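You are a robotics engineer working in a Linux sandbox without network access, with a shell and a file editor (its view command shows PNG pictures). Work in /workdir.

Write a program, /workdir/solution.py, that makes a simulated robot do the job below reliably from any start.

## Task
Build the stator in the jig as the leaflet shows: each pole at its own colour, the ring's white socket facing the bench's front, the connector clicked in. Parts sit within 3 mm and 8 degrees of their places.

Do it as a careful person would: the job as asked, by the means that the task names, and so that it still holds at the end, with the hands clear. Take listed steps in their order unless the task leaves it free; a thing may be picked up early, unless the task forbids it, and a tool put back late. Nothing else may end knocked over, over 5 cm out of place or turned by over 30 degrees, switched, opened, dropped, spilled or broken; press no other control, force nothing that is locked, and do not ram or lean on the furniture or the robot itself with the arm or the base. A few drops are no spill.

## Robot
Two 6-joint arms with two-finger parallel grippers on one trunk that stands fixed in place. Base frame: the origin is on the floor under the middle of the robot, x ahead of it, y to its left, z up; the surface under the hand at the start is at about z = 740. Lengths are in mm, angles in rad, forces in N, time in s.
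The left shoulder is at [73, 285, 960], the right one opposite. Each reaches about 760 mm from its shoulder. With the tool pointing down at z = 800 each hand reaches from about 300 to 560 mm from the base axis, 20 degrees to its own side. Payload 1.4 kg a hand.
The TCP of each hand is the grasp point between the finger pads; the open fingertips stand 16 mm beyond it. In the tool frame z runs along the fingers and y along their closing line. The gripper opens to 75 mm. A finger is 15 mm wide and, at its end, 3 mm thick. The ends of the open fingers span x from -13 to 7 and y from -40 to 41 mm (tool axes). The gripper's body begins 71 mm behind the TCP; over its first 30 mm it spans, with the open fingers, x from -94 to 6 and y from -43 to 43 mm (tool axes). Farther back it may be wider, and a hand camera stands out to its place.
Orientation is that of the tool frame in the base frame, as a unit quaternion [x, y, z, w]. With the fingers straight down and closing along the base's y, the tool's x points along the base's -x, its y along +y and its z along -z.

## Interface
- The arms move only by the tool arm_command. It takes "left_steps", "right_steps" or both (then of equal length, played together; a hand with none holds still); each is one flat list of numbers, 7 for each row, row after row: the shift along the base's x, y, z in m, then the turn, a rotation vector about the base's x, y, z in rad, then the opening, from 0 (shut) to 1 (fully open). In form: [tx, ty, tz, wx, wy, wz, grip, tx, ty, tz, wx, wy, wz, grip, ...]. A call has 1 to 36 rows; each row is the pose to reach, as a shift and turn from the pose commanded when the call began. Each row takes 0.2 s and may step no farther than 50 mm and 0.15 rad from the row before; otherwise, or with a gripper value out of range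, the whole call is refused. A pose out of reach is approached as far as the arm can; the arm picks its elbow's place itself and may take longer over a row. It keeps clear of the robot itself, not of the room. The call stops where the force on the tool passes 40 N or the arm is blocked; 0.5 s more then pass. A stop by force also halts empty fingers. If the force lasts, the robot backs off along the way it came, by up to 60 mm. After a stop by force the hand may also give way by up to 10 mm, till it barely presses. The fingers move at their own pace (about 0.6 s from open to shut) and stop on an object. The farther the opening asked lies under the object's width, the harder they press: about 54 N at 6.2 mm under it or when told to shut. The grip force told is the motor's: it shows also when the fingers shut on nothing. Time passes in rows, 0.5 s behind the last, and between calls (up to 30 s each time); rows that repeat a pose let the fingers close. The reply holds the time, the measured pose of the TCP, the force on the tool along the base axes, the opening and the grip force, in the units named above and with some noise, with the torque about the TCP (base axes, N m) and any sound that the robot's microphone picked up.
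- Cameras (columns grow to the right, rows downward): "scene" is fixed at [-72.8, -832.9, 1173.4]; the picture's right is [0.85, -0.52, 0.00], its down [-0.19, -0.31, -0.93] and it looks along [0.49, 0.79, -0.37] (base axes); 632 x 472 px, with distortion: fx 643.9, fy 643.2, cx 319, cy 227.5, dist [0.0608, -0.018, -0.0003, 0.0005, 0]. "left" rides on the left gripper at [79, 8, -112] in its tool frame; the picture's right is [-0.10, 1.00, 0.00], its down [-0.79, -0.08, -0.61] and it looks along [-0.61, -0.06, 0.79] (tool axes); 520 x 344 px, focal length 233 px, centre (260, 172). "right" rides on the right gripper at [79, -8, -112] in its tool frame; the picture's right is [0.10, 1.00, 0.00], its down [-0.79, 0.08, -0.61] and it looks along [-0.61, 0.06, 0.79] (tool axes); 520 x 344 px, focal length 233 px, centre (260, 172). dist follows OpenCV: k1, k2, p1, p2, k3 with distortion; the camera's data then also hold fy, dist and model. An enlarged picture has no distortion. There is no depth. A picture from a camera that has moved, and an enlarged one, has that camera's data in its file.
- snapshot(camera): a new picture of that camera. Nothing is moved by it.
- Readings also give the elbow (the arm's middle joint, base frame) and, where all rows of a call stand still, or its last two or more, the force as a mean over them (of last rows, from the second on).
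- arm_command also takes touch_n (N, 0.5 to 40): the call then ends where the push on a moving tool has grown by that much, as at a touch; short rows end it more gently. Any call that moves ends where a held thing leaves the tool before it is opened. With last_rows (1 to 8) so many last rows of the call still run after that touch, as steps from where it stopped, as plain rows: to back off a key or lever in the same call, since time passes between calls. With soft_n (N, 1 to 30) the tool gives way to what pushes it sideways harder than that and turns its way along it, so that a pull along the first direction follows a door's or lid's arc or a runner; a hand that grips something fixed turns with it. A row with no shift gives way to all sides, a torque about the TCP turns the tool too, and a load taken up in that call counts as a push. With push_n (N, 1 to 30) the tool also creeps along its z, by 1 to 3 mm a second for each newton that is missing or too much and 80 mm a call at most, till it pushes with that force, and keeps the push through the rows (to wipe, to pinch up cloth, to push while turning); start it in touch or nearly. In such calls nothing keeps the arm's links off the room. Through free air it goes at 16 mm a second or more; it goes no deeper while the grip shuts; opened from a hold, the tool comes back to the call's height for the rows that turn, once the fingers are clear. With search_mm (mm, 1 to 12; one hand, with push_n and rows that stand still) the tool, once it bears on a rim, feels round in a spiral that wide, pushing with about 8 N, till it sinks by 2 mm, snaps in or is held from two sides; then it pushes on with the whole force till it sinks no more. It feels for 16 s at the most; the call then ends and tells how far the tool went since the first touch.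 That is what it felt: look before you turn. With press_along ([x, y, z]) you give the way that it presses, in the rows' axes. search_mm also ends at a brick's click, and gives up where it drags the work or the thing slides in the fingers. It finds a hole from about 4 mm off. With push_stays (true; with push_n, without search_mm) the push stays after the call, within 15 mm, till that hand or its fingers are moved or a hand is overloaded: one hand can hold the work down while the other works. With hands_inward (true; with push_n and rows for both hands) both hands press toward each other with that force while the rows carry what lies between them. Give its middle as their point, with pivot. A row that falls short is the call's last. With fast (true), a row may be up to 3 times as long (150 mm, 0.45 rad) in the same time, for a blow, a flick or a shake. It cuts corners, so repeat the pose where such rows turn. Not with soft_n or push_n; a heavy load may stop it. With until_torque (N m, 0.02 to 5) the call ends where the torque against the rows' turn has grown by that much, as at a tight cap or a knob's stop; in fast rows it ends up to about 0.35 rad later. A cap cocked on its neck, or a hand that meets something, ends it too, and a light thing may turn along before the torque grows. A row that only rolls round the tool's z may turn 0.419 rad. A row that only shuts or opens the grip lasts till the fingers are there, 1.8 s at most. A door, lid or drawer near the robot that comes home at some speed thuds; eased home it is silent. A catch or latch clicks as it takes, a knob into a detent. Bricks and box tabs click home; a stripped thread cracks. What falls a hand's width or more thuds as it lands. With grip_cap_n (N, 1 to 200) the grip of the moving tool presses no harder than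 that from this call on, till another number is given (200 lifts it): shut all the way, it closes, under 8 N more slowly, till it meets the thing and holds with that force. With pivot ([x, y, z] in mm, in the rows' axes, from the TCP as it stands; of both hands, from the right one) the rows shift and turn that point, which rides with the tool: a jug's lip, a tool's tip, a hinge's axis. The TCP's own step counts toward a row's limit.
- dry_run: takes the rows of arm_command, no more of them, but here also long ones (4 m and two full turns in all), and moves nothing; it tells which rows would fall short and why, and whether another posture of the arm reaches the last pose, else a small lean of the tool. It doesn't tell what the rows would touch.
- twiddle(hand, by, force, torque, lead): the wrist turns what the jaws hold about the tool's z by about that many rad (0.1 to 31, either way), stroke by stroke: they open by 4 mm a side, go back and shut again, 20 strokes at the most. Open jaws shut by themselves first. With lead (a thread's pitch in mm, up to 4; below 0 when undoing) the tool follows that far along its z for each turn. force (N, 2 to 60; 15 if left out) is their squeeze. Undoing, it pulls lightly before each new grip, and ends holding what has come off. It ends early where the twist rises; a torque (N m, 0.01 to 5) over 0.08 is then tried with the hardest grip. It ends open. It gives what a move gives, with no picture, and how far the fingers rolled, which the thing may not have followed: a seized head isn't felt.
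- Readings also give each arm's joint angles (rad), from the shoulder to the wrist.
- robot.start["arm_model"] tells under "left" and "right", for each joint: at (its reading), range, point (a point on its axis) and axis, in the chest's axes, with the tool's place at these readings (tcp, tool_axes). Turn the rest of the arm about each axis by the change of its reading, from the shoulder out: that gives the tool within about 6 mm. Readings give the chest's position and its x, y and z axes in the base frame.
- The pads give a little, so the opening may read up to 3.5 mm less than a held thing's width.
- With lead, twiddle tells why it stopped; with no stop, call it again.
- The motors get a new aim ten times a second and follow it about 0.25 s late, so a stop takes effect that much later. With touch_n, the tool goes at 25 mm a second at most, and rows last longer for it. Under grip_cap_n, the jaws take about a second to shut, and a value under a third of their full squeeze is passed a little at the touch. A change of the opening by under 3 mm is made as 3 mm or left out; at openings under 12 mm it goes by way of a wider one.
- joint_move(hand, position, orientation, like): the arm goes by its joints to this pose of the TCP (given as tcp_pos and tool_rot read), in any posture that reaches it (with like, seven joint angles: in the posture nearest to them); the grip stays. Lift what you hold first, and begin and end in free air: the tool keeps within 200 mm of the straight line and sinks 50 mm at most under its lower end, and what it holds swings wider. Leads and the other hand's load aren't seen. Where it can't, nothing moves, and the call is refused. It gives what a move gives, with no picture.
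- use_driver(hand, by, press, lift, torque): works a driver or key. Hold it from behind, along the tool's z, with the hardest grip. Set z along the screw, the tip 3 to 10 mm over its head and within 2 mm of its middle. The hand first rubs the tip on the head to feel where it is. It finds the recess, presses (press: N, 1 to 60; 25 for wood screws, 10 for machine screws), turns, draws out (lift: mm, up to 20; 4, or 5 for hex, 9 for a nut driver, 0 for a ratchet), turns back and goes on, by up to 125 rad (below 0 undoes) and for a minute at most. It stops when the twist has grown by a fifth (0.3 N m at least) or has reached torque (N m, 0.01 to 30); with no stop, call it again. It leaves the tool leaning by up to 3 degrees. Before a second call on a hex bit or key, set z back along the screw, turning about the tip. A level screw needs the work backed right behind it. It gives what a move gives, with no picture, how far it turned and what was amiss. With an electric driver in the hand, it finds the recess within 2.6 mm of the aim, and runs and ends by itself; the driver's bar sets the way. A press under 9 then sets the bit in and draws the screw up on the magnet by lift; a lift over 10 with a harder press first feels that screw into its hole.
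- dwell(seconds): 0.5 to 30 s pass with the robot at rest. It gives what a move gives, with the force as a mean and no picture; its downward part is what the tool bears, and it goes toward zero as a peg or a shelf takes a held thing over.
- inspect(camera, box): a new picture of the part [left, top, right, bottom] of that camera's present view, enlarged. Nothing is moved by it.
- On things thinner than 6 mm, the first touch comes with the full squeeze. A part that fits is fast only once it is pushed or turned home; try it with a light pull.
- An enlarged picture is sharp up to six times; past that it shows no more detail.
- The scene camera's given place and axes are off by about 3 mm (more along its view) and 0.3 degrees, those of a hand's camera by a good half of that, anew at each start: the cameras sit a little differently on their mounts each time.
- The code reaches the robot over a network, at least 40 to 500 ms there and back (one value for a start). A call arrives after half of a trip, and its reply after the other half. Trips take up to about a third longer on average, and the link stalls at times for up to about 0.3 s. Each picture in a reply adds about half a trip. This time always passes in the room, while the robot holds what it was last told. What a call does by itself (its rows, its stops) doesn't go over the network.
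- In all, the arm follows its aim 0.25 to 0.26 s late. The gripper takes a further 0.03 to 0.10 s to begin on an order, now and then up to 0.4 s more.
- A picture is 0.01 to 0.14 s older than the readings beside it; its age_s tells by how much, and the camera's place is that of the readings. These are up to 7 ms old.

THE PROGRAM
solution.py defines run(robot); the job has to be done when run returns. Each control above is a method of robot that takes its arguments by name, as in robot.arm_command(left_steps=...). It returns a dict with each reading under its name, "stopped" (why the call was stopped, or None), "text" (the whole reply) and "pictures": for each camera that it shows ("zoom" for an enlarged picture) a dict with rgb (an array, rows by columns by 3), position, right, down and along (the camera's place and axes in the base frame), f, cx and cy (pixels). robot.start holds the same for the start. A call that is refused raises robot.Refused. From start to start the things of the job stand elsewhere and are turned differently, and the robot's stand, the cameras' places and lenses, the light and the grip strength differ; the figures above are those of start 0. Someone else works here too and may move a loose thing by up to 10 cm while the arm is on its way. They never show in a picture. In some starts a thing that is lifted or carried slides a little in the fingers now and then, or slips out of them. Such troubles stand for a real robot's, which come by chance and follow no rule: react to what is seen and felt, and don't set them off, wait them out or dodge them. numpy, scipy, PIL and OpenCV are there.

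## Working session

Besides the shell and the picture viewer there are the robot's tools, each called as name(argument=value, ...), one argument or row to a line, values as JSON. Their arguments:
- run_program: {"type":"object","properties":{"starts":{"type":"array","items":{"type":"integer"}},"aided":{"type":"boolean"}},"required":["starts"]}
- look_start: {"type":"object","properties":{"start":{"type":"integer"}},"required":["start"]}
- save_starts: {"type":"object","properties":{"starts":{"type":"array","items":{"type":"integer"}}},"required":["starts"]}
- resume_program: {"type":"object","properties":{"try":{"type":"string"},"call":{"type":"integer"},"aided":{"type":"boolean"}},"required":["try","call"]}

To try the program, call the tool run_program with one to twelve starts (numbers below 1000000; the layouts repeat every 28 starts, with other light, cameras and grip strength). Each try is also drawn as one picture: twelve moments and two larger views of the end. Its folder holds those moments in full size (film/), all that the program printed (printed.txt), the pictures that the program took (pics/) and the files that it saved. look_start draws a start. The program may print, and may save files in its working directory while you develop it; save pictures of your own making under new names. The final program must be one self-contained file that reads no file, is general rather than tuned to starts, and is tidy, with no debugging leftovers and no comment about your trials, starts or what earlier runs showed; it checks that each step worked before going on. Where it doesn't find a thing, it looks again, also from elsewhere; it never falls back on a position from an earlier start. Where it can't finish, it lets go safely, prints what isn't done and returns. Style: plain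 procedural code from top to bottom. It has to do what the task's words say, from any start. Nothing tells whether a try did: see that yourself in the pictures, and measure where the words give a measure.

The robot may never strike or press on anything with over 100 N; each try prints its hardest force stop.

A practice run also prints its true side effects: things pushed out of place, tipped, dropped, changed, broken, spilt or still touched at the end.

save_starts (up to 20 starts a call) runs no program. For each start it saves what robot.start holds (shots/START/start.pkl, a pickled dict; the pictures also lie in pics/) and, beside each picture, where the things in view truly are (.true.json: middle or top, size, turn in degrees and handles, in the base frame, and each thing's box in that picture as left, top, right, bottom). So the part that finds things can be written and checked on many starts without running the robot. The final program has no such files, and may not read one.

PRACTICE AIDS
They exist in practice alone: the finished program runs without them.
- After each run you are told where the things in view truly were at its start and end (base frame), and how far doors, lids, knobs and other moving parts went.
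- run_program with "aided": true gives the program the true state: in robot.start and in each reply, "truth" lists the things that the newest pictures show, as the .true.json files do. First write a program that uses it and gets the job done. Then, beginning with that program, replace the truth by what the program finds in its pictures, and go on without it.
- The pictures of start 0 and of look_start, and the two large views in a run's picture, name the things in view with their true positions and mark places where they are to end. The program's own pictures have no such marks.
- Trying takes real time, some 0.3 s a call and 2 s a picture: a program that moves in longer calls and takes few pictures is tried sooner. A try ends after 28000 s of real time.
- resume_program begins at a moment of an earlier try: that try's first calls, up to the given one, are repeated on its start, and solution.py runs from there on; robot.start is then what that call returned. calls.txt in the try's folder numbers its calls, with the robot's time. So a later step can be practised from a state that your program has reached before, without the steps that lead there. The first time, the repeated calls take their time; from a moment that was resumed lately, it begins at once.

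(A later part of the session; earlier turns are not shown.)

```bash
cd /workdir && cat src/1_geometry.py src/2_shapes.py src/4_motion.py
```

```text
"""Builds the nine-pole stator in its jig, guided by the hand cameras.

Each part is located by drawing a model of it onto enlarged pictures. The arms are soft and their joints stick, so
the last millimetres of every approach are made in small taps, with a new look after each. Lengths are in mm.
"""
import contextlib
import itertools

import cv2
import numpy as np
from scipy.spatial.transform import Rotation as Rot

BENCH_Z = 740.0
UP = np.array([0.0, 0.0, 1.0])


# ---------------------------------------------------------------- poses and kinematics

SHOULDERS = {'left': np.array([60.0, 300.0, 960.0]), 'right': np.array([60.0, -300.0, 960.0])}
SHOULDER_OUT, UPPER_ARM, FOREARM, WRIST_LINK = 20.0, 264.0, 252.24, 74.0
STRAIGHT_ELBOW = 0.24017
WRIST = np.array([-44.0, 0.0, -166.3])
LIMITS = np.array([[-1.7, -1.536, 0.035, -1.536, -1.536, -2.059], [1.7, 2.059, 3.054, 1.536, 1.536, 2.059]])


def rx(a):
    c, s = np.cos(a), np.sin(a)
    return np.array([[1, 0, 0], [0, c, -s], [0, s, c]])


def ry(a):
    c, s = np.cos(a), np.sin(a)
    return np.array([[c, 0, s], [0, 1, 0], [-s, 0, c]])


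def rz(a):
    c, s = np.cos(a), np.sin(a)
    return np.array([[c, -s, 0], [s, c, 0], [0, 0, 1]])


def pose(R, p=(0, 0, 0)):
    T = np.eye(4)
    T[:3, :3], T[:3, 3] = R, p
    return T


def shift(x=0.0, y=0.0, z=0.0):
    return pose(np.eye(3), (x, y, z))


def inv(T):
    return pose(T[:3, :3].T, -T[:3, :3].T @ T[:3, 3])


def apply(T, points):
    return np.asarray(points) @ T[:3, :3].T + T[:3, 3]


def nudged(T, step):
    """The pose shifted, and turned about its own origin, along the base's axes."""
    return pose(Rot.from_rotvec(step[3:]).as_matrix() @ T[:3, :3], T[:3, 3] + step[:3])


def offset(A, B):
    """The step that takes pose B to pose A."""
    return np.r_[A[:3, 3] - B[:3, 3], Rot.from_matrix(A[:3, :3] @ B[:3, :3].T).as_rotvec()]


def yaw_of(T):
    return np.arctan2(T[1, 0], T[0, 0])


def apart(A, B):
    """The level distance between two poses."""
    return float(np.hypot(*(A - B)[:2, 3]))


def forward(hand, q):
    """The tool's pose at these six joint angles."""
    pitch = np.cumsum(q[1:4]) - [0, STRAIGHT_ELBOW, 0]
    links = np.array([UPPER_ARM, FOREARM, WRIST_LINK])
    wrist = rz(q[0]) @ [SHOULDER_OUT + links @ np.sin(pitch), 0, links @ np.cos(pitch)]
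    R = rz(q[0]) @ ry(pitch[2]) @ rx(q[4]) @ rz(q[5])
    return pose(R, SHOULDERS[hand] + wrist - R @ WRIST)


def inverse(hand, T):
    """The joint angles for this pose of the tool; out of reach, the elbow comes out nearly straight."""
    wrist = apply(T, WRIST) - SHOULDERS[hand]
    swing = np.arctan2(wrist[1], wrist[0])
    R = rz(-swing) @ T[:3, :3]
    pitch = np.arctan2(R[0, 2], R[2, 2]) % (2 * np.pi)
    out = np.hypot(wrist[0], wrist[1]) - SHOULDER_OUT - WRIST_LINK * np.sin(pitch)
    up = wrist[2] - WRIST_LINK * np.cos(pitch)
    cosine = (out ** 2 + up ** 2 - UPPER_ARM ** 2 - FOREARM ** 2) / (2 * UPPER_ARM * FOREARM)
    bend = np.arccos(min(max(cosine, -1), 0.995))
    lean = np.arctan2(out, up) - np.arctan2(FOREARM * np.sin(bend), UPPER_ARM + FOREARM * np.cos(bend))
    elbow = bend + STRAIGHT_ELBOW
    return np.array([swing, lean, elbow, pitch - lean - elbow,
                     np.arctan2(-R[1, 2], np.hypot(R[1, 0], R[1, 1])), np.arctan2(R[1, 0], R[1, 1])])


def jacobian(hand, q, rider):
    """How a frame that rides with the tool shifts and turns with each joint."""
    T = forward(hand, q) @ rider
    return np.array([offset(forward(hand, q + step) @ rider, T) for step in np.eye(6) * 1e-5]).T / 1e-5


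# ---------------------------------------------------------------- shapes

# PLAIN and METAL have no colour to go by; METAL is looked for by its edges alone.
RED, YELLOW, BLUE, ORANGE, LIGHT, DARK, PLAIN, METAL, BENCH = range(9)


def loft(rings, paints):
    """A mesh through closed outlines, listed from below; one paint for each band between two of them."""
    a = np.array(rings, float)
    b = np.roll(a, -1, 1)
    normal = np.cross(b[1:] - a[:-1], a[1:] - b[:-1])
    normal /= np.linalg.norm(normal, axis=2, keepdims=True) + 1e-12
    paint = np.repeat(np.array(paints)[:, None], a.shape[1], 1)
    upright = np.stack([a[:-1], a[1:], normal, np.roll(normal, 1, 1)], 2).reshape(-1, 4, 3)
    level = np.stack([a[1:-1], b[1:-1], normal[:-1], normal[1:]], 2).reshape(-1, 4, 3)
    return {'faces': np.concatenate([np.stack(t, 2).reshape(-1, 3, 3)
                                     for t in ((a[:-1], b[:-1], b[1:]), (a[:-1], b[1:], a[1:]))]),
            'normals': np.tile(normal.reshape(-1, 3), (2, 1)),
            'paints': np.tile(paint.ravel(), 2),
            'edges': np.concatenate([upright, level]),
            'seams': np.r_[np.zeros(len(upright), bool), (paint[:-1] != paint[1:]).ravel()]}


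def joined(meshes):
    return {key: np.concatenate([m[key] for m in meshes]) for key in meshes[0]}


def moved(mesh, T):
    edges = mesh['edges'] @ T[:3, :3].T
    edges[:, :2] += T[:3, 3]
    return dict(mesh, faces=apply(T, mesh['faces']), normals=mesh['normals'] @ T[:3, :3].T, edges=edges)


def turned(profile, paints, sides=36):
    """A solid of revolution from (radius, height) points."""
    a = np.arange(sides) * 2 * np.pi / sides
    return loft([np.c_[r * np.cos(a), r * np.sin(a), np.full(sides, z)] for r, z in profile], paints)


def stacked(levels, paint, top=None):
    """A closed solid through (outline, height) levels."""
    rings = [np.c_[outline, np.full(len(outline), z)] for outline, z in levels]
    ends = [np.tile(r.mean(0), (len(r), 1)) for r in (rings[0], rings[-1])]
    return loft([ends[0]] + rings + [ends[1]], [paint] * len(rings) + [paint if top is None else top])


def oblong(x0, x1, y0, y1):
    return [(x0, y0), (x1, y0), (x1, y1), (x0, y1)]


def block(x0, x1, y0, y1, z0, z1, bevel, paint, top=None):
    def outline(inset, c):
        a, b, d, e = x0 + inset, x1 - inset, y0 + inset, y1 - inset
        return [(a + c, d), (b - c, d), (b, d + c), (b, e - c), (b - c, e), (a + c, e), (a, e - c), (a, d + c)]
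    small, full = outline(bevel, 0.01), outline(0, bevel)
    return stacked([(small, z0), (full, z0 + bevel), (full, z1 - bevel), (small, z1)], paint, top)


def pocket(k):
    """The pose of a pole in the jig's k-th pocket, counted from the front; its colour is k % 3."""
    return pose(rz(np.radians(180 + 40 * k))) @ shift(20.15)


def jig_mesh():
    meshes = [block(-48.6, 48.6, -48.6, 48.6, -15, 0, 2, DARK),
              turned([(35.8, 0), (35.8, 7), (29, 7), (27.77, 5.5), (27.77, 0), (0, 0.02)], [LIGHT] * 4 + [DARK]),
              turned([(12.34, 0.03), (12.33, 0.03), (12.33, 5.5), (11.12, 7), (0, 7)], [DARK] + [LIGHT] * 3)]
    divider = stacked([(oblong(11, 29, -w, w), z) for w, z in ((1.02, 0.04), (1.02, 5.7), (0.73, 6))], LIGHT)
    for k in range(9):
        meshes.append(moved(turned([(4.96, 0), (4.96, 0.3), (0, 0.3)], [k % 3] * 2, 24), pocket(k) @ shift(22)))
        meshes.append(moved(divider, pose(rz(np.radians(40 * k)))))
    for x, y in itertools.product((-41.75, 41.75), repeat=2):
        meshes.append(moved(turned([(4.5, 0), (4.5, 1.5), (0, 1.5)], [PLAIN, LIGHT], 6), pose(rz(np.pi / 2), (x, y, 0))))
    return joined(meshes)


def pole_mesh(paint):
    head = [(-7.42, -4.4), (5.45, -9.07), (7, 0), (5.45, 9.07), (-7.42, 4.4)]
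    foot = [(-7.11, -3.31), (5.7, -7.96), (6.95, 0), (5.7, 7.96), (-7.11, 3.31)]
    return joined([stacked([(foot, 0), (foot, 7)], paint), stacked([(head, 7), (head, 21.94)], PLAIN),
                   stacked([(head, 21.94), (head, 26)], paint)])


def shell_mesh():
    return turned([(28.9, 0), (30.5, 0), (30.5, 23), (28.9, 23), (28, 22), (28, 1), (28.9, 0)], [METAL] * 6, 48)


def socket_mesh():
    outer, inner = oblong(-4.5, 4.5, -8.55, 8.55), oblong(-2.45, 2.45, -6.45, 6.45)
    levels = (outer, -1), (outer, 5.9), (inner, 5.9), (inner, 0)
    return moved(loft([np.c_[outline, np.full(4, z)] for outline, z in levels], [LIGHT] * 3), SOCKET)


def ring_mesh():
    tracks = [(r + side, 12) for r in (25, 22, 19) for side in (0.66, -0.66)]
    return joined([turned([(13.16, 0), (26.5, 0), (27.5, 1), (27.5, 12), *tracks, (14.2, 12), (13.16, 10.9), (13.16, 0),
                           (13.26, 0)], [DARK] * 3 + [DARK, ORANGE] * 3 + [DARK] * 4, 40), SOCKET_MESH])


def can_mesh():
    return turned([(0, 0), (11.5, 0), (12.5, 1.2), (12.5, 26), (15.5, 26), (15.5, 28), (12.5, 28), (12.5, 38),
                   (11.3, 38), (10.3, 37), (10.3, 28), (0, 28)], [METAL] * 11)


def connector_mesh():
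    return joined([block(-2, 2, -6, 6, 0.1, 6, 0.2, YELLOW), block(-4.5, 4.5, -8.5, 8.5, 5, 20, 1, ORANGE)])


def finger_mesh(gap):
    return joined([stacked([(oblong(back, 6, *sorted((side * gap / 2, side * (gap / 2 + thick)))), z)
                            for z, back, thick in FINGER], DARK) for side in (1, -1)])


# A finger in the tool's frame: z, the x of its slanted back edge, and its thickness. Its front edge is at x = 6.
FINGER = np.array([(-38, -70, 18), (-14, -36, 8), (0, -22, 5.5), (16, -6.5, 3)])
SOCKET = shift(-21.75, 0, 12)
SOCKET_MESH = socket_mesh()
POLES = ('red pole', 'yellow pole', 'blue pole')
ORDER = POLES + ('shell', 'ring', 'can', 'connector')
# turns: in how many ways round its axis a thing looks the same.
KINDS = {name: dict(zip(('mesh', 'radius', 'height', 'count', 'turns'), facts)) for name, *facts in (
    ('jig', jig_mesh(), 56, 7, 1, 1),
    *((name, pole_mesh(paint), 10.6, 26, 3, 1) for paint, name in enumerate(POLES)),
    ('shell', shell_mesh(), 30.5, 23, 1, 12),
    ('ring', ring_mesh(), 27.5, 12, 1, 1),
    ('can', can_mesh(), 12.5, 38, 1, 72),
    ('connector', connector_mesh(), 9.6, 20, 1, 2))}


def rest_way(up, *grips, raised=0):
    """One way for a thing to rest, in its own axes. Each grip is (axes, point, depth, width): the fingers close along
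    one of the axes and reach to this depth under the point. All grips but the first are spare ones."""
    return {'up': up, 'grips': grips, 'raised': raised}


def lying_pole(up, axis, point, depth, width):
    return rest_way((*up, 0), ([(*axis, 0)], (*point, 19), depth, width), ([UP], (*point, 13), depth, 26))


ROUND, ALONG_X, ALONG_Y = [rz(a)[0] for a in np.radians(range(0, 180, 15))], [(1, 0, 0)], [(0, 1, 0)]
SIDE_TO_CORNER = [([(-0.341, 0.94 * s, 0)], (2.54, -1.06 * s, 26), 9, 17) for s in (1, -1)]
LYING_POLE = ([lying_pole((0.341, 0.94 * s), (0.986, -0.168 * s), (0.2, 4.6 * s), 8, 15) for s in (1, -1)]
              + [lying_pole((-0.986, 0.168 * s), (0.168 * s, 0.986), (-3, 1.4 * s), 8.7, 17) for s in (1, -1)]
              + [lying_pole((1, 0), (0, 1), (7, 0), 9, 18)])
RESTS = {'jig': [rest_way(UP, raised=-1)],
         **{name: [rest_way(UP, (ALONG_X, (-0.2, 0, 26), depth, 14.4), *SIDE_TO_CORNER)] + LYING_POLE
            for name, depth in zip(POLES, (8, 5, 5))},
         'shell': [rest_way(UP, (ROUND, (0, 0, 23), 12, 61))],
         'ring': [rest_way(UP, (ROUND, (0, 0, 12), 7.5, 55))],
         'can': [rest_way(UP, (ROUND, (0, 0, 38), 8, 25)), rest_way((0.993, 0, 0.12), (ALONG_Y, (5, 0, 27.6), 11, 31))],
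         'connector': [rest_way(UP, (ALONG_Y, (0, 0, 20), 9, 17), (ALONG_X, (0, 0, 20), 7, 9), raised=4),
                       rest_way((1, 0, 0), (ALONG_Y, (4.5, 0, 17), 7.2, 17), ([UP], (4.5, 0, 10), 7.2, 20)),
                       rest_way((0, 1, 0), (ALONG_X, (0, 8.5, 14), 11, 9), ([UP], (0, 8.5, 10), 11, 20)),
                       rest_way(-UP, (ALONG_Y, (0, 0, 5), 9, 17))]}


# ---------------------------------------------------------------- moving a soft arm

# For each joint (rad), turning forth and back: how far its aim must lead to keep it sliding, and how far a tap of one
# row must reach before it moves at all. Then the share of the rest that it follows, and how much that varies.
DRAG = np.array([[9, 23, 9.5, 13, 12, 11], [9, 27.5, 14, 12, 12, 11]]) / 1000
KICK = np.array([[18, 38, 22, 18, 19, 15], [18, 46, 23, 18, 19, 15]]) / 1000
GIVE = np.array([1.0, 0.8, 1.05, 0.58, 0.62, 0.57])
SCATTER = np.array([1.3, 2.2, 2.5, 1.4, 1.2, 1.2]) / 1000
STIFFNESS = np.array([80, 80, 80, 10, 10, 10]) * 1000
JOINT_SETS = np.array(list(itertools.product((0, 1), repeat=6)))[1:]
FULL_GAP = 75.0


def camera_pose(picture):
    axes = np.array([picture['right'], picture['down'], picture['along']]).T
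    return pose(Rot.from_matrix(axes).as_matrix(), picture['position'])


def new_arm(robot, hand):
    """bias is what the joints (6) and the shoulder's place (3) truly differ by from their readings."""
    arm = {'robot': robot, 'hand': hand, 'opening': FULL_GAP, 'load': None, 'bias': np.zeros(9),
           'kick': KICK.copy(), 'gain': np.ones(3), 'fingertips': {}, 'set': False}
    take_reading(arm, robot.start)
    picture = robot.inspect(camera=hand, box=[0, 0, 260, 172])['pictures']['zoom']
    arm['mount'] = inv(tool_pose(arm)) @ camera_pose(picture)
    hold_here(arm)
    return arm


def tool_pose(arm, q=None):
    return shift(*arm['bias'][6:]) @ forward(arm['hand'], (arm['q'] if q is None else q) + arm['bias'][:6])


def joints_for(arm, T):
    return inverse(arm['hand'], shift(*-arm['bias'][6:]) @ T) - arm['bias'][:6]


def within_reach(q, margin=0.0):
    return bool((q > LIMITS[0] + 0.05 + margin).all() and (q < LIMITS[1] - 0.05 - margin).all()
                and q[2] > STRAIGHT_ELBOW + 0.12 + 3 * margin)


def carry_load(arm):
    if arm['load']:
        arm['load']['T'] = tool_pose(arm) @ arm['load']['in hand']


def take_reading(arm, reply):
    hand = arm['hand']
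    arm['angles'], arm['gap'] = reply[hand + '_joint angles'], reply[hand + '_finger_gap']
    q = np.array(arm['angles'])[[0, 1, 3, 4, 5, 6]] - [0, 0, 0, 0, np.pi / 2, 0]
    arm['q'] = q * ([-1, 1, 1, 1, -1, -1] if hand == 'left' else 1)
    carry_load(arm)


def hold_here(arm):
    """Aims the joints at where they stand. Rows count from the aim, which the readings don't tell."""
    robot, T = arm['robot'], forward(arm['hand'], arm['q'])
    arm['aim'] = arm['q']
    with contextlib.suppress(robot.Refused):
        take_reading(arm, robot.joint_move(hand=arm['hand'], position=T[:3, 3].tolist(), like=arm['angles'],
                                           orientation=Rot.from_matrix(T[:3, :3]).as_quat().tolist()))


def play(arm, aims, **options):
    """Aims the joints at these angles, one row each (more where a step would be too long)."""
    hand, rows = arm['hand'], [arm['aim']]
    for q in aims:
        step = offset(forward(hand, q), forward(hand, rows[-1]))
        count = int(max(np.linalg.norm(step[:3]) / 46, np.linalg.norm(step[3:]) / 0.14)) + 1
        rows += list(np.linspace(rows[-1], q, count + 1)[1:])
    for first in range(1, len(rows), 36):
        origin, chunk = forward(hand, arm['aim']), rows[first:first + 36]
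        steps = [[*(offset(forward(hand, q), origin) / [1000, 1000, 1000, 1, 1, 1]), arm['opening'] / FULL_GAP]
                 for q in chunk]
        reply = arm['robot'].arm_command(**{hand + '_steps': np.ravel(steps).tolist()}, **options)
        take_reading(arm, reply)
        arm['aim'] = chunk[-1]
        if reply['stopped']:
            hold_here(arm)
            break
    return reply


def friction(arm, table, q, way):
    """The table's values for joints turning this way (-1 to 1). The shoulder's friction grows with the reach."""
    reach = np.hypot(*(apply(forward(arm['hand'], q), WRIST) - SHOULDERS[arm['hand']])[:2])
    return way * np.where(way > 0, *table) * [1, 0.25 + reach / 580, 1, 1, 1, 1]


def follow(arm, path):
    """Leads the joints along a path, each far enough ahead to overcome its friction. Tells whether it got through."""
    lead, aims = np.zeros(6), []
    for before, q in zip([arm['q'], *path], path):
        lead = np.clip(lead + (q - before) / 0.004, -1, 1)
        aims.append(q + friction(arm, DRAG, q, lead))
    return not play(arm, aims + [aims[-1], path[-1]])['stopped']


def eased(rows):
    """Shares of a way, one for each row, slow at both ends."""
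    return (1 - np.cos(np.linspace(0, np.pi, int(rows) + 4)[1:])) / 2


def straight_path(arm, A, B, pace=8.0):
    step = offset(B, A)
    rows = max(np.linalg.norm(step[:3]) / pace, np.linalg.norm(step[3:]) / 0.05)
    return [joints_for(arm, nudged(A, step * share)) for share in eased(rows)]


def joint_path(arm, a, b):
    step = offset(tool_pose(arm, b), tool_pose(arm, a))
    rows = max(np.linalg.norm(step[:3]) / 26, np.linalg.norm(step[3:]) / 0.09, np.abs(b - a).max() / 0.09)
    return [a + (b - a) * share for share in eased(rows)]


def glide(arm, T, pace=8.0):
    """Moves the tool straight to a pose, as far as that is within reach."""
    path = [q for q in straight_path(arm, tool_pose(arm), T, pace) if within_reach(q)]
    return bool(path) and follow(arm, path)


def set_opening(arm, gap, **options):
    rows = 3 + int(abs(gap - arm['gap']) / 25) + 3 * bool(options)
    arm['opening'] = min(gap, FULL_GAP)
    play(arm, [arm['q']] * rows, **options)


def gauge(goal, slack):
    """The matrix that gives a step in units of the slack, which is given along the goal's own axes."""
    return np.kron(np.eye(2), goal[:3, :3].T) / np.reshape(slack, (-1, 1))


def near(T, goal, slack):
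    return np.abs(gauge(goal, slack) @ offset(goal, T)).max() < 1


def levers(arm, T):
    """How each joint would shift and turn a frame at T that rides with the tool."""
    return jacobian(arm['hand'], arm['q'] + arm['bias'][:6], inv(tool_pose(arm)) @ T)


def tap(arm, now, goal, scale):
    """Brings a frame that rides with the tool toward a goal, by one tap on as few joints as will do."""
    miss, effect = scale @ offset(goal, now), scale @ levers(arm, now)
    weight = (effect ** 2).sum(0)
    choices = []
    for used in JOINT_SETS:
        A = effect * used
        step = np.linalg.solve(A.T @ A + np.diag(weight * 0.015), A.T @ miss)
        choices.append((((miss - A @ step) ** 2).sum() + weight @ (0.015 * step ** 2 + used * SCATTER ** 2), step))
    step = min(choices, key=lambda choice: choice[0])[1]
    step = step / max(1, (np.abs(step) / [0.015, 0.02, 0.035, 0.035, 0.035, 0.05]).max())
    way, sign, q = ((step < 0).astype(int), np.arange(6)), np.sign(step), arm['q']
    play(arm, [q, q + friction(arm, arm['kick'], q, sign) + step / GIVE, q + step, q + step])
    short = sign * (q + step - arm['q']) / GIVE
    arm['kick'][way] += np.clip(0.3 * short, -0.0025, 0.0025) / (1 + np.abs(step) / 0.02)
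    arm['kick'] = np.clip(arm['kick'], 0.5 * KICK, 1.6 * KICK)
```

```bash
cd /workdir && cat src/5_looking.py src/6_finding.py src/8_survey.py; cat mk.sh; cat dev/debug.py
```

```text
# ---------------------------------------------------------------- looking with a hand camera

PICTURE = np.array([520, 344])
FOCAL = 233.1
BENCH_COLOUR = np.array([105.0, 135.0, 117.0])
BIAS_DOUBT = np.array([0.01, 0.01, 0.01, 0.025, 0.02, 0.025, 2.5, 2.5, 1.0])


def whole_view(arm):
    """A whole picture; the bench in it sets the camera's colour balance."""
    picture = arm['robot'].snapshot(camera=arm['hand'])['pictures'][arm['hand']]
    pixels = picture['rgb'][:PICTURE[1] // 2].reshape(-1, 3).astype(float)
    green = pixels[(pixels[:, 1] > 1.1 * pixels[:, 0]) & (pixels[:, 1] > 0.95 * pixels[:, 2]) & (pixels[:, 1] > 50)]
    if len(green) > len(pixels) / 3:
        arm['gain'] = BENCH_COLOUR / np.median(green, 0)
    return make_view(picture, arm['gain'], tool_pose(arm) @ arm['mount'])


def close_view(arm, point, radius):
    """An enlarged picture of all within this radius of the point."""
    camera = tool_pose(arm) @ arm['mount']
    at, depth = project({'T': camera, 'f': FOCAL, 'centre': PICTURE / 2}, point)
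    half = np.clip(radius * FOCAL / depth / PICTURE[1], 1 / 12, 1 / 2.2) * PICTURE
    at = np.clip(at, half, PICTURE - half)
    picture = arm['robot'].inspect(camera=arm['hand'], box=np.r_[at - half, at + half].tolist())['pictures']['zoom']
    return make_view(picture, arm['gain'], camera)


def middle(thing):
    return apply(thing['T'], UP * KINDS[thing['kind']]['height'] / 2)


def view_of(arm, thing, margin):
    kind = KINDS[thing['kind']]
    return close_view(arm, middle(thing), np.hypot(kind['radius'], kind['height'] / 2) + margin)


def hiders(cell, arm, thing):
    """The meshes of the fingers and of all that stands near the thing."""
    near = [other for other in cell['things'] if other is not thing
            and apart(other['T'], thing['T']) < KINDS[other['kind']]['radius'] + KINDS[thing['kind']]['radius'] + 45]
    return [moved(finger_mesh(arm['gap']), tool_pose(arm))] + [moved(KINDS[t['kind']]['mesh'], t['T']) for t in near]


def measure(cell, arm, thing, guesses, search, doubt, **options):
    """The thing's pose in a new picture, looked for within search mm of the guesses, and how well it fits."""
    view, others = view_of(arm, thing, search + 3), hiders(cell, arm, thing)
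    T, quality = best_fit(view, KINDS[thing['kind']]['mesh'], guesses, search, doubt, others, **options)
    return find_socket(view, T, others) if thing['kind'] == 'ring' else T, quality


def correct_bias(arm, seen, known):
    """Changes the arm's bias as little as will make its camera see something where it is known to be."""
    rider = inv(tool_pose(arm)) @ seen
    for _ in range(2):
        seen = tool_pose(arm) @ rider
        effect = np.c_[levers(arm, seen), np.eye(6)[:, :3]]
        spread = effect * BIAS_DOUBT ** 2
        noise = np.diag([0.02] * 3 + [0.0003] * 3) ** 2
        arm['bias'] += spread.T @ np.linalg.solve(spread @ effect.T + noise, offset(known, seen))
    carry_load(arm)


def sight_jig(cell, arm):
    """Corrects the arm's bias by where its camera sees the jig. Tells whether it did see it."""
    jig = cell['jig']
    for search, heights, enough in ((5, [0], 0.7), (24, [-7, -3.5, 0, 3.5, 7], 0.5)):
        T, quality = measure(cell, arm, jig, [shift(z=z) @ jig['T'] for z in heights], search,
                             [search] * 3 + [search / 600] * 3)
        if quality > enough:
            correct_bias(arm, T, jig['T'])
            return True
    return False


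def sight_thing(cell, arm, thing, search, enough=0.5):
    """Updates the pose of a thing that rests somewhere. Tells whether it is there."""
    heights, about = [0] if search < 8 else [0, -3, 3], shift(*middle(thing))
    turns = np.arange(14) * np.pi / 7 if search > 20 and KINDS[thing['kind']]['turns'] < 3 else [0]
    guesses = [about @ pose(rz(turn), z * UP) @ inv(about) @ thing['T'] for turn in turns for z in heights]
    T, quality = measure(cell, arm, thing, guesses, search,
                         [search] * 2 + [min(search, 5)] + [search / 500] * 2 + [search / 60], favour=1.1)
    if quality > enough:
        thing['T'] = T
    return quality > enough


def line_of_sight(arm, point):
    ray = point - apply(tool_pose(arm), arm['mount'][:3, 3])
    return ray / np.linalg.norm(ray)


def face_on(arm, thing):
    """Whether this is the connector and shows the camera only its flat side, which doesn't tell its tilt."""
    return thing['kind'] == 'connector' and abs(line_of_sight(arm, middle(thing)) @ thing['T'][:3, 0]) > 0.97


def keep_distance(arm, T):
    """A held pole's newly seen pose, moved along the line of sight no farther than a slide in the fingers would
    explain. Among its neighbours, too little of it shows to tell its distance."""
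    before, now = apply(arm['load']['T'], 23 * UP), apply(T, 23 * UP)
    ray = line_of_sight(arm, now)
    along, across = (now - before) @ ray, (now - before) @ np.cross(ray, tool_pose(arm)[:3, 1])
    most = 2 * max(abs(across) - 0.2, 0)
    return shift(*ray * (np.clip(along, -most, most) - along)) @ T


def sight_load(cell, arm):
    """Updates how the held thing sits in the fingers, where it may have slid or swung. Tells whether it is there."""
    thing, pads = arm['load'], tool_pose(arm) @ shift(z=12)
    hemmed_in = thing['kind'] in POLES and on_jig(cell, thing) and (thing['T'] - cell['jig']['T'])[2, 3] < 25
    for search, swings, turn, enough in ((2.5, [0], 0.04, 0.62), (9, np.arange(-5, 6) * 0.12, 0.15, 0.45)):
        guesses = [pads @ pose(ry(swing)) @ inv(pads) @ thing['T'] for swing in sorted(swings, key=abs)]
        doubt = [search / 2] * 3 + [1e-4 if face_on(arm, thing) else turn] * 3
        T, quality = measure(cell, arm, thing, guesses, search, doubt, level=False, favour=1.2)
        if quality > enough:
            thing['in hand'] = inv(tool_pose(arm)) @ (keep_distance(arm, T) if hemmed_in else T)
            carry_load(arm)
            return True
    return False


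def fingertip_ray(arm, side):
    """The way from the camera to the corner of an open finger in the tool's axes, if only bench is behind it."""
    tool = tool_pose(arm)
    corner = apply(tool, (6, side * FULL_GAP / 2, 16))
    view = close_view(arm, corner, 10)
    u, v = project(view, corner)[0].astype(int)
    rgb, bench = view['rgb'][v - 75:v + 75, u - 75:u + 75], view['maps'][BENCH, v - 75:v + 75, u - 75:u + 75]
    y, x = np.nonzero(rgb[..., 1] < (np.median(rgb[:10, :, 1]) + 35) / 2)
    if bench[:10].mean() < 0.8 or not 200 < len(x) < 11000:
        return None
    lead = -y - 0.9 * side * x
    best = lead >= lead.max() - 1
    x, y = x[best].mean(), y[best].mean()
    if y < 12 or bench[:int(y) - 9].min() < 0.1:
        return None
    ray = arm['mount'][:3, :3] @ np.r_[([u - 75 + x, v - 75 + y] - view['centre']) / view['f'], 1]
    return ray / np.hypot(ray[0], ray[2])


def seat_camera(arm, rays):
    """Sets the camera's place on the hand from the rays to both fingertips, whose distance is known."""
    distance = (FULL_GAP + 0.3) / (rays[1][1] - rays[-1][1])
    arm['mount'][:3, 3] = (6, 0, 16) - distance * (rays[1] + rays[-1]) / 2


# ---------------------------------------------------------------- finding things on the bench

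GRID = np.stack(np.meshgrid(np.arange(100, 800, 2.0), np.arange(-640, 640, 2.0), indexing='ij'), -1)
# How each kind looks from above: a height, and there rings of (paint, inner radius, outer radius, weight).
LOOKS = {'jig': (20, [(LIGHT, 29, 36, 0.7), (LIGHT, 0, 11, 0.3), (LIGHT, 39, 48, -1), (BENCH, 0, 48, -1)]),
         **{name: (24, [(k, 0, 6, 1), (k, 12, 16, -1)]) for k, name in enumerate(POLES)},
         'shell': (23, [(LIGHT, 28, 31, 2), (LIGHT, 21, 25, -1), (LIGHT, 34, 38, -1), (LIGHT, 0, 20, -2)]),
         'ring': (12, [(ORANGE, 18, 26, 1.3), (DARK, 14, 27, 0.6), (DARK, 34, 39, -0.6), (BENCH, 15, 26, -0.5)]),
         'can': (33, [(LIGHT, 0, 15, 1), (DARK, 0, 15, 0.6), (LIGHT, 22, 27, -1), (DARK, 22, 27, -0.6)]),
         'connector': (12, [(ORANGE, 0, 6, 1), (ORANGE, 15, 20, -1), (DARK, 0, 20, -0.7)])}


def from_above(arm, view, height):
    """The paint maps laid onto the grid, as if all in them were this high; last, a map of what is in sight."""
    free = 1 - silhouette(view, apply(tool_pose(arm), finger_mesh(arm['gap'])['faces']), 6)
    free[229:] = 0
    uv, depth = project(view, np.dstack([GRID, np.full(GRID.shape[:2], BENCH_Z + height)]))
    uv = np.where(depth[..., None] < 430, uv, -9).astype(np.float32)
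    return [cv2.remap(image, uv[..., 0], uv[..., 1], cv2.INTER_LINEAR) for image in [*view['maps'] * free, free]]


def ring_mean(image, inner, outer):
    steps = np.arange(-(outer // 2) - 1, outer // 2 + 2) * 2
    r = np.hypot(*np.meshgrid(steps, steps))
    kernel = ramp(r, inner - 1, inner + 1) * ramp(r, outer + 1, outer - 1)
    return cv2.filter2D(image, -1, kernel / kernel.sum())


def likely_places(arm, view, kind):
    """Points where the view may show a thing of this kind, the likeliest first."""
    height, rings = LOOKS[kind]
    *maps, seen = from_above(arm, view, height)
    radius = KINDS[kind]['radius']
    score = sum(weight * ring_mean(maps[paint], inner, outer) for paint, inner, outer, weight in rings)
    around = ring_mean(maps[BENCH], radius + 8, radius + 18) / (ring_mean(seen, radius + 8, radius + 18) + 0.01)
    score *= ramp(around, 0.2, 0.45) * ramp(ring_mean(seen, 0, radius), 0.8, 1)
    peaks = np.argwhere((score == cv2.dilate(score, np.ones((13, 13)))) & (score > 0.25))
    peaks = sorted(map(tuple, peaks), key=lambda at: -score[at])
    return [np.r_[GRID[at], BENCH_Z + height] for at in peaks]


def resting(kind, rest, place, yaw):
    """The pose of a thing whose middle is over this place on the bench."""
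    R = rz(yaw) @ Rot.align_vectors([UP], [rest['up']])[0].as_matrix()
    bottom = (KINDS[kind]['mesh']['faces'] @ R[2]).min()
    return pose(R, np.r_[place[:2] - R[:2, 2] * KINDS[kind]['height'] / 2, BENCH_Z + rest['raised'] - bottom])


def identify_jig(cell, arm, place):
    """Looks closely for the jig near the place, whose distance is in doubt; gives its pose, or None."""
    view, known, found = close_view(arm, place, 80), cell['jig'], []
    others = hiders(cell, arm, known or {'kind': 'jig', 'T': shift(*place)})
    for yaw in [yaw_of(known['T'])] if known else np.arange(16) * np.pi / 8:
        guesses = [shift(*(place - view['T'][:3, 3]) * farther) @ resting('jig', RESTS['jig'][0], place, yaw + turn)
                   for turn in (0, -0.12, 0.12) for farther in (0, -0.12, -0.06, 0.06, 0.12)]
        found.append(best_fit(view, KINDS['jig']['mesh'], guesses, 14, [10, 10, 10, 0.05, 0.05, 0.1], others))
    T, quality = max(found, key=lambda one: one[1])
    return T if quality > (0.55 if known else 0.73) else None


def new_thing(kind, T):
    """A loose thing at this pose, or at the like one that is nearest to a way of resting."""
    turns = KINDS[kind]['turns']
    poses = [T @ pose(rz(2 * np.pi * k / turns)) for k in range(turns)]
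    return {'kind': kind, 'fitted': False, 'T': max(poses, key=lambda T: max(T[2, :3] @ rest['up'] for rest in RESTS[kind]))}


def identify(cell, arm, kind, place, askew=False):
    """Looks closely for a part of this kind near the place, resting in any way or askew; gives it, or None."""
    view, mesh = close_view(arm, place, KINDS[kind]['radius'] + 22), KINDS[kind]['mesh']
    others, found = hiders(cell, arm, {'kind': kind, 'T': shift(*place)}), []
    for rest in [] if askew else RESTS[kind]:
        turns = 1 if kind in ('shell', 'can') and rest['up'] is UP else 20 if kind == 'ring' else 14
        guesses = [resting(kind, rest, place, yaw) for yaw in np.arange(turns) * 2 * np.pi / turns]
        found.append(best_fit(view, mesh, guesses, 14, [10, 10, 3, 0.03, 0.03, 0.3], others))
        if found[-1][1] > 0.75 and kind != 'connector':
            break
    if askew or (0.42 < max(quality for _, quality in found) < 0.7 and kind not in ('shell', 'can')):
        found.append(askew_fit(view, mesh, place, others, 0.6 if kind in ('shell', 'ring') else 2.0))
    T, quality = max(found, key=lambda one: support(view, mesh, others, *one))
    pixels = project(view, apply(T, mesh['faces']))[0]
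    whole = ((pixels > 0) & (pixels < view['size'])).all(-1).mean() > 0.85
    return new_thing(kind, T) if quality > 0.55 and whole else None


def of_kind(cell, kind):
    return [thing for thing in cell['things'] if thing['kind'] == kind]


def on_jig(cell, thing):
    return apart(thing['T'], cell['jig']['T']) < 60


def covered(things, view, point):
    """Whether one of the things shows at this point of the view."""
    ray = point - view['T'][:3, 3]
    for thing in things:
        kind = KINDS[thing['kind']]
        axis = apply(thing['T'], np.outer([0.15, 0.5, 0.9], UP * kind['height'])) - view['T'][:3, 3]
        if np.linalg.norm(np.cross(axis, ray), axis=1).min() < (kind['radius'] + 5) * np.linalg.norm(ray):
            return True
    return False


def missing(cell):
    return [kind for kind in KINDS if len(of_kind(cell, kind)) < KINDS[kind]['count']]


def add_thing(cell, thing):
    """Adds a thing to the known ones, unless it is one of them. Tells whether it was new."""
    new = thing and not any(near(thing['T'], other['T'], [26] * 3 + [0.3] * 3) for other in of_kind(cell, thing['kind']))
    if new:
        cell['things'].append(thing)
    return bool(new)


def find_missing(cell, arm, view):
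    """Adds to the known things those missing ones that the view shows on the bench."""
    for kind in missing(cell):
        misses = 0
        for place in likely_places(arm, view, kind):
            if misses < 2 and kind in missing(cell) and not covered(cell['things'], view, place):
                misses += not add_thing(cell, identify(cell, arm, kind, place))


def stray_places(cell, view, paint):
    """The points where the view shows most of this paint that no known thing accounts for."""
    known = joined([moved(KINDS[thing['kind']]['mesh'], thing['T']) for thing in cell['things']])
    stray = view['maps'][paint] * (1 - silhouette(view, known['faces'][known['paints'] == paint], 3))
    stray = cv2.GaussianBlur(stray, (0, 0), 9)
    peaks = np.argwhere((stray == cv2.dilate(stray, np.ones((61, 61)))) & (stray > 0.15))
    places = [on_level(view, at[::-1], BENCH_Z + 32) for at in sorted(map(tuple, peaks), key=lambda at: -stray[at])]
    beside = [thing for thing in cell['things'] if not on_jig(cell, thing)]
    return [place for place in places if not covered(beside, view, place)][:2]


def find_strays(cell, arm):
    """Adds to the known things those missing ones that lie anyhow on the jig or against it."""
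    view = close_view(arm, middle(cell['jig']), 80)
    for kind in missing(cell):
        places = [apply(cell['jig']['T'], 32 * UP)]
        if kind in POLES or kind == 'connector':
            places = stray_places(cell, view, POLES.index(kind) if kind in POLES else ORANGE)
        for place, height in itertools.product(places, (65, 20, 42) if kind in ORDER[-2:] else (32, 14, 54)):
            if kind in missing(cell):
                place = on_level(view, project(view, place)[0], BENCH_Z + height)
                add_thing(cell, identify(cell, arm, kind, place, askew=True))


# ---------------------------------------------------------------- surveying

SURVEY = {'left': [(590, 130), (490, 130), (390, 130), (290, 130), (220, 200)],
          'right': [(590, -240), (490, -240), (390, -240), (290, -240), (220, -340)]}


def vantage(arm, place, distance):
    """A pose of the tool from which its camera sees this place on the bench clear of the fingers, or None."""
    way = np.subtract(place[:2], SHOULDERS[arm['hand']][:2])
    sight = apply(arm['mount'], np.array([0, -0.4, 0.917]) * distance)
    for lean in np.radians(range(0, 50, 3)):
        R = rz(0.5 * np.arctan2(way[1], way[0])) @ ry(np.pi - lean)
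        T = pose(R, np.r_[place[:2], BENCH_Z] - R @ sight)
        if within_reach(joints_for(arm, T), 0.06) and T[2, 3] > BENCH_Z + 100:
            return T
    return None


def calibrate_camera(arm):
    """Finds the fingertips in the camera, unless done before. Tells whether both are known."""
    rays = arm['fingertips']
    for side in {1, -1} - set(rays):
        ray = fingertip_ray(arm, side)
        if ray is not None:
            rays[side] = ray
            if len(rays) == 2:
                seat_camera(arm, rays)
    return len(rays) == 2


def squared(T):
    """The jig's pose, set level, and square to the robot if it is as nearly so as the arm's readings can tell."""
    yaw = yaw_of(T)
    square = round(yaw * 2 / np.pi) * np.pi / 2
    return resting('jig', RESTS['jig'][0], T[:3, 3], square if abs(yaw - square) < 0.15 else yaw)


def look_over(cell, arm, place, distance=320):
    """Looks at a place from above: at the jig, to learn the arm's true posture, at bare bench, and for what is
    missing. Tells whether it saw the jig."""
    T = vantage(arm, place, distance)
    if T is None:
        return False
    take_turn(cell, arm)
    arm['opening'] = FULL_GAP
    travel(cell, arm, T)
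    view = whole_view(arm)
    places = likely_places(arm, view, 'jig') if calibrate_camera(arm) else []
    seen = identify_jig(cell, arm, places[0]) if places else None
    if seen is not None:
        if not cell['jig']:
            cell['jig'] = new_thing('jig', squared(seen))
            cell['things'].append(cell['jig'])
        correct_bias(arm, seen, cell['jig']['T'])
        arm['set'] = True
    if arm['set']:
        view['T'] = tool_pose(arm) @ arm['mount']
        cell['bare'] = np.maximum(cell['bare'], from_above(arm, view, 0)[BENCH])
        find_missing(cell, arm, view)
    return seen is not None


def find_jig(cell):
    """Finds the jig with each arm in turn."""
    for arm in reversed(cell['arms']):
        if not any(look_over(cell, arm, place) for place in ((450, -70), (500, -160), (500, 60), (340, -150), (340, 50))):
            raise RuntimeError(f"the {arm['hand']} camera did not find the jig")


def survey(cell):
    """Looks over the whole bench, and again from other places while something is missing."""
    for again, aside in enumerate(((0, 0), (-40, 90), (45, -100))):
        for arm in cell['arms']:
            for place in SURVEY[arm['hand']]:
                if missing(cell) or not again:
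                    look_over(cell, arm, np.add(place, aside))
    if missing(cell):
        raise RuntimeError('not found: ' + ', '.join(missing(cell)))
    map_ground(cell)


def forget(cell, things):
    cell['things'] = [thing for thing in cell['things'] if not any(thing is other for other in things)]


def view_jig(cell, arm):
    """Takes the camera to where it sees the whole jig."""
    return look_over(cell, arm, middle(cell['jig']), 250) or look_over(cell, arm, middle(cell['jig']))


def nearest_arms(cell, thing):
    return sorted(cell['arms'], key=lambda arm: apart(tool_pose(arm), thing['T']))


def find_again(cell, things):
    """Looks for things that aren't where they were: round the first one's place, on the jig, then everywhere."""
    forget(cell, things)
    for arm in nearest_arms(cell, things[0]):
        for aside in (0, 0), (75, 0), (-50, 50), (-20, -80):
            if missing(cell):
                look_over(cell, arm, np.clip(middle(things[0])[:2] + aside, (280, -480), (620, 480)))
        if missing(cell) and view_jig(cell, arm):
            find_strays(cell, arm)
    if missing(cell):
        survey(cell)
    map_ground(cell)


def set_up(robot):
    arms = [new_arm(robot, hand) for hand in SHOULDERS]
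    cell = {'arms': arms, 'things': [], 'jig': None, 'failed': [], 'stopovers': 0,
            'bare': np.zeros(GRID.shape[:2]), 'ground': np.full(GRID.shape[:2], BENCH_Z + 60)}
    for arm in arms:
        park(cell, arm)
        whole_view(arm)
        calibrate_camera(arm)
    return cell


#!/bin/sh
cd /workdir && cat src/*.py "$@" dev/debug.py > solution.py && python3 -c "exec(open('solution.py').read())"


# ======== development hooks
import pickle, time, traceback
np.set_printoptions(precision=2, suppress=True, linewidth=200)
LOG = []; NPIC = [0]; CALLS = [0]
def deg(o): return np.r_[o[:3], np.degrees(o[3:])]
def draw(view, mesh, T, others=(), s=1.5, txt=''):
    im = cv2.resize(np.clip(view['rgb'], 0, 255).astype(np.uint8), None, fx=s, fy=s, interpolation=cv2.INTER_CUBIC)
    l = outline(view, mesh, T, others)
    if len(l['points']):
        uv = project(view, apply(T, l['points']))[0]; px, cl = trace(view, l, T, 2)
        for u, p, c in zip(uv, px, cl):
            ok = c > 0.15 and np.linalg.norm(u - p) < 1.2
            cv2.circle(im, tuple(int(x) for x in np.rint((u + .5) * s - .5)), 1, (0, 255, 0) if ok else (255, 0, 255), -1)
    cv2.putText(im, txt, (4, 14), 0, 0.5, (255, 255, 0), 1, 16)
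    return im
_measure, _play, _tap, _follow, _make_view = measure, play, tap, follow, make_view
LAST = {}
def make_view(picture, gain, T):
    NPIC[0] += 1
    LAST['pic'] = dict(n=NPIC[0], jpg=cv2.imencode('.jpg', picture['rgb'][..., ::-1], [1, 95, cv2.IMWRITE_JPEG_SAMPLING_FACTOR, cv2.IMWRITE_JPEG_SAMPLING_FACTOR_444])[1], f=picture['f'], cx=picture['cx'], cy=picture['cy'], gain=np.array(gain), T=T.copy(), call=CALLS[0])
    LOG.append(dict(kind='pic', **LAST['pic']))
    return _make_view(picture, gain, T)
def measure(cell, arm, thing, guesses, search, doubt, level=True, **o):
    T0 = thing['T'].copy()
    T, q = _measure(cell, arm, thing, guesses, search, doubt, level=level, **o); RES.clear()
    LOG.append(dict(kind='measure', n=NPIC[0], what=thing['kind'], T0=T0, guesses=guesses, T=T, q=q, search=search, doubt=doubt, level=level, tool=tool_pose(arm), gap=arm['gap'], hand=arm['hand'], joints=arm['q'].copy(), bias=arm['bias'].copy(), held=thing is arm['load'],
                    others=[(t['kind'], t['T'].copy()) for t in cell['things'] if t is not thing and apart(t['T'], T0) < 160]))
    print(f"    #{NPIC[0]} {thing['kind']} q={q:.2f}", deg(offset(T, T0)), ('in hand', (inv(tool_pose(arm)) @ T)[:3, 3]) if thing is arm['load'] else '')
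    return T, q
def play(arm, aims, **o):
    q0 = arm['q'].copy(); r = _play(arm, aims, **o)
    LOG.append(dict(kind='play', hand=arm['hand'], q0=q0, aims=np.array(aims), q=arm['q'].copy(), kick=arm['kick'].copy(), f=r[arm['hand'] + '_ft_force'], gap=arm['gap'], t=r['t'], call=CALLS[0]))
    extra = [l for l in r['text'].split('\n') if not l.startswith(('t:', 'left', 'right', 'chest'))]
    if r['stopped'] or extra: print('  !! call', CALLS[0], extra)
    return r
def tap(arm, now, goal, slack):
    q0 = arm['q'].copy(); r = _tap(arm, now, goal, slack)
    print(f'   tap c{CALLS[0]} miss', deg(gauge(goal, np.ones(6)) @ offset(goal, now)), 'want', np.rint((LOG[-1]['aims'][-1] - q0) * 1e3), 'got', np.rint((arm['q'] - q0) * 1e3), 'gap', arm['gap'])
    return r
def follow(arm, path):
    r = _follow(arm, path)
    print(f"   move c{CALLS[0]} t={LOG[-1]['t']} {arm['hand']} rows", len(path), 'to', tool_pose(arm)[:3, 3], 'err', np.rint((arm['q'] - path[-1]) * 1e3), (tool_pose(arm) - tool_pose(arm, path[-1]))[:3, 3], 'gap', arm['gap'])
    return r
_dip = dip
def dip(arm, depth):
    q0 = arm['q'].copy(); _dip(arm, depth); print(f'   dip c{CALLS[0]}', round(depth, 1), np.rint((arm['q'] - q0) * 1e3))
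_insert, _watch = insert, watch
def insert(cell, arm, seat, grasp):
    LAST['seat'] = inv(host_of(cell, arm['load'])['T']) @ seat; r = _insert(cell, arm, seat, grasp); print(f'INSERT c{CALLS[0]}', r); return r
def watch(cell, arm, grasp):
    r = _watch(cell, arm, grasp); print(f'     at #{NPIC[0]}', deg(offset(inv(host_of(cell, arm['load'])['T'] @ LAST['seat']) @ arm['load']['T'], np.eye(4))), '' if r else 'LOST'); return r
_plan_move, _is_seated, _identify, _askew_fit = plan_move, is_seated, identify, askew_fit
def plan_move(cell, things, seats):
    checkpoint(cell, things[0]['kind']); t = time.time(); p = _plan_move(cell, things, seats); th = p['thing']
    print(f"PLAN c{CALLS[0]}", th['kind'], middle(th), 'up', th['T'][2, :3], p['arm']['hand'], ('seat' if p['seat'] else 'bench') + '*' * p['grasp']['spare'], p['goal'][:3, 3], 'effort', round(p['effort'], 2), 'z', (as_it_rests(th) @ p['grasp']['tool'])[:3, 2], (p['goal'] @ p['grasp']['tool'])[:3, 2], 'q', joints_for(p['arm'], p['goal'] @ p['grasp']['tool']), round(time.time() - t, 1))
    return p
def is_seated(cell, arm, thing):
    seat = seat_of(cell, thing)
    before = deg(offset(inv(seat) @ thing['T'], np.eye(4)))
    r = _is_seated(cell, arm, thing); print(f'SEATED c{CALLS[0]}', thing['kind'], r, 'released at', before, 'now', deg(offset(inv(seat) @ thing['T'], np.eye(4)))); return r
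_identify_jig, _best_fit = identify_jig, best_fit
RES = []
def best_fit(*a, **o):
    r = _best_fit(*a, **o); RES.append(r); return r
def askew_fit(*a):
    r = _askew_fit(*a); RES.append(r); print('    askew', round(r[1], 2), r[0][:3, 3], r[0][:3, 2]); return r
def note(cell, arm, kind, place, r):
    print(f'    #{NPIC[0]} identify', kind, place, r is not None, np.array([q for T, q in RES]))
    T, q = max(RES, key=lambda x: x[1]); RES.clear()
    if T is not None:
        LOG.append(dict(kind='measure', n=NPIC[0], what=kind, place=place, T=T, q=q, tool=tool_pose(arm), gap=arm['gap'], hand=arm['hand'], joints=arm['q'].copy(), bias=arm['bias'].copy(), others=[(t['kind'], t['T'].copy()) for t in cell['things'] if apart(t['T'], T) < 160 and not (kind == 'jig' == t['kind'])]))
    return r
def identify(cell, arm, kind, place, **o): return note(cell, arm, kind, place, _identify(cell, arm, kind, place, **o))
def identify_jig(cell, arm, place): return note(cell, arm, 'jig', place, _identify_jig(cell, arm, place))
def snap(cell):
    return pickle.dumps(dict(cell, bare=cell['bare'].astype(np.float16), ground=cell['ground'].astype(np.float16), **{'wide ground': cell['wide ground'].astype(np.float16)}, arms=[{k: v for k, v in a.items() if k not in ('robot', 'grasp')} for a in cell['arms']]))
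def checkpoint(cell, kind):
    import zlib
    LOG.append(dict(kind='state', call=CALLS[0], next=kind, cell=zlib.compress(snap(cell))))
_find_again, _survey = find_again, survey
def find_again(cell, things):
    print(f'FIND c{CALLS[0]} again', *[x for t in things for x in (t['kind'], middle(t))]); _find_again(cell, things); print(f'FIND c{CALLS[0]} found', *[x for t in cell['things'][-len(things):] for x in (middle(t), t['T'][2, :3])])
def survey(cell):
    print(f'FIND c{CALLS[0]} survey'); _survey(cell); print(f'FIND c{CALLS[0]} surveyed', [(t['kind'][:3], *np.rint(middle(t)).astype(int).tolist()) for t in cell['things']])
class Counter:
    def __init__(self, robot): self.r = robot
    def __getattr__(self, k):
        a = getattr(self.r, k)
        if k in ('arm_command', 'inspect', 'snapshot', 'dwell', 'dry_run', 'joint_move'): CALLS[0] += 1
        return a
_run = run
import builtins
OUT = open('full.txt', 'w')
def print(*a):
    builtins.print(*a, file=OUT, flush=True)
    if not str(a[0]).startswith(('   ', 'INSERT', 'PLAN', 'SEATED', 'FIND')): builtins.print(*a)
def run(robot):
    t = time.time(); c = time.process_time()
    try: _run(Counter(robot))
    except Exception: print(traceback.format_exc()[-600:])
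    print('wall', round(time.time() - t), 'cpu', round(time.process_time() - c), 'calls', CALLS[0])
    pickle.dump(LOG, open('log.pkl', 'wb'))
```

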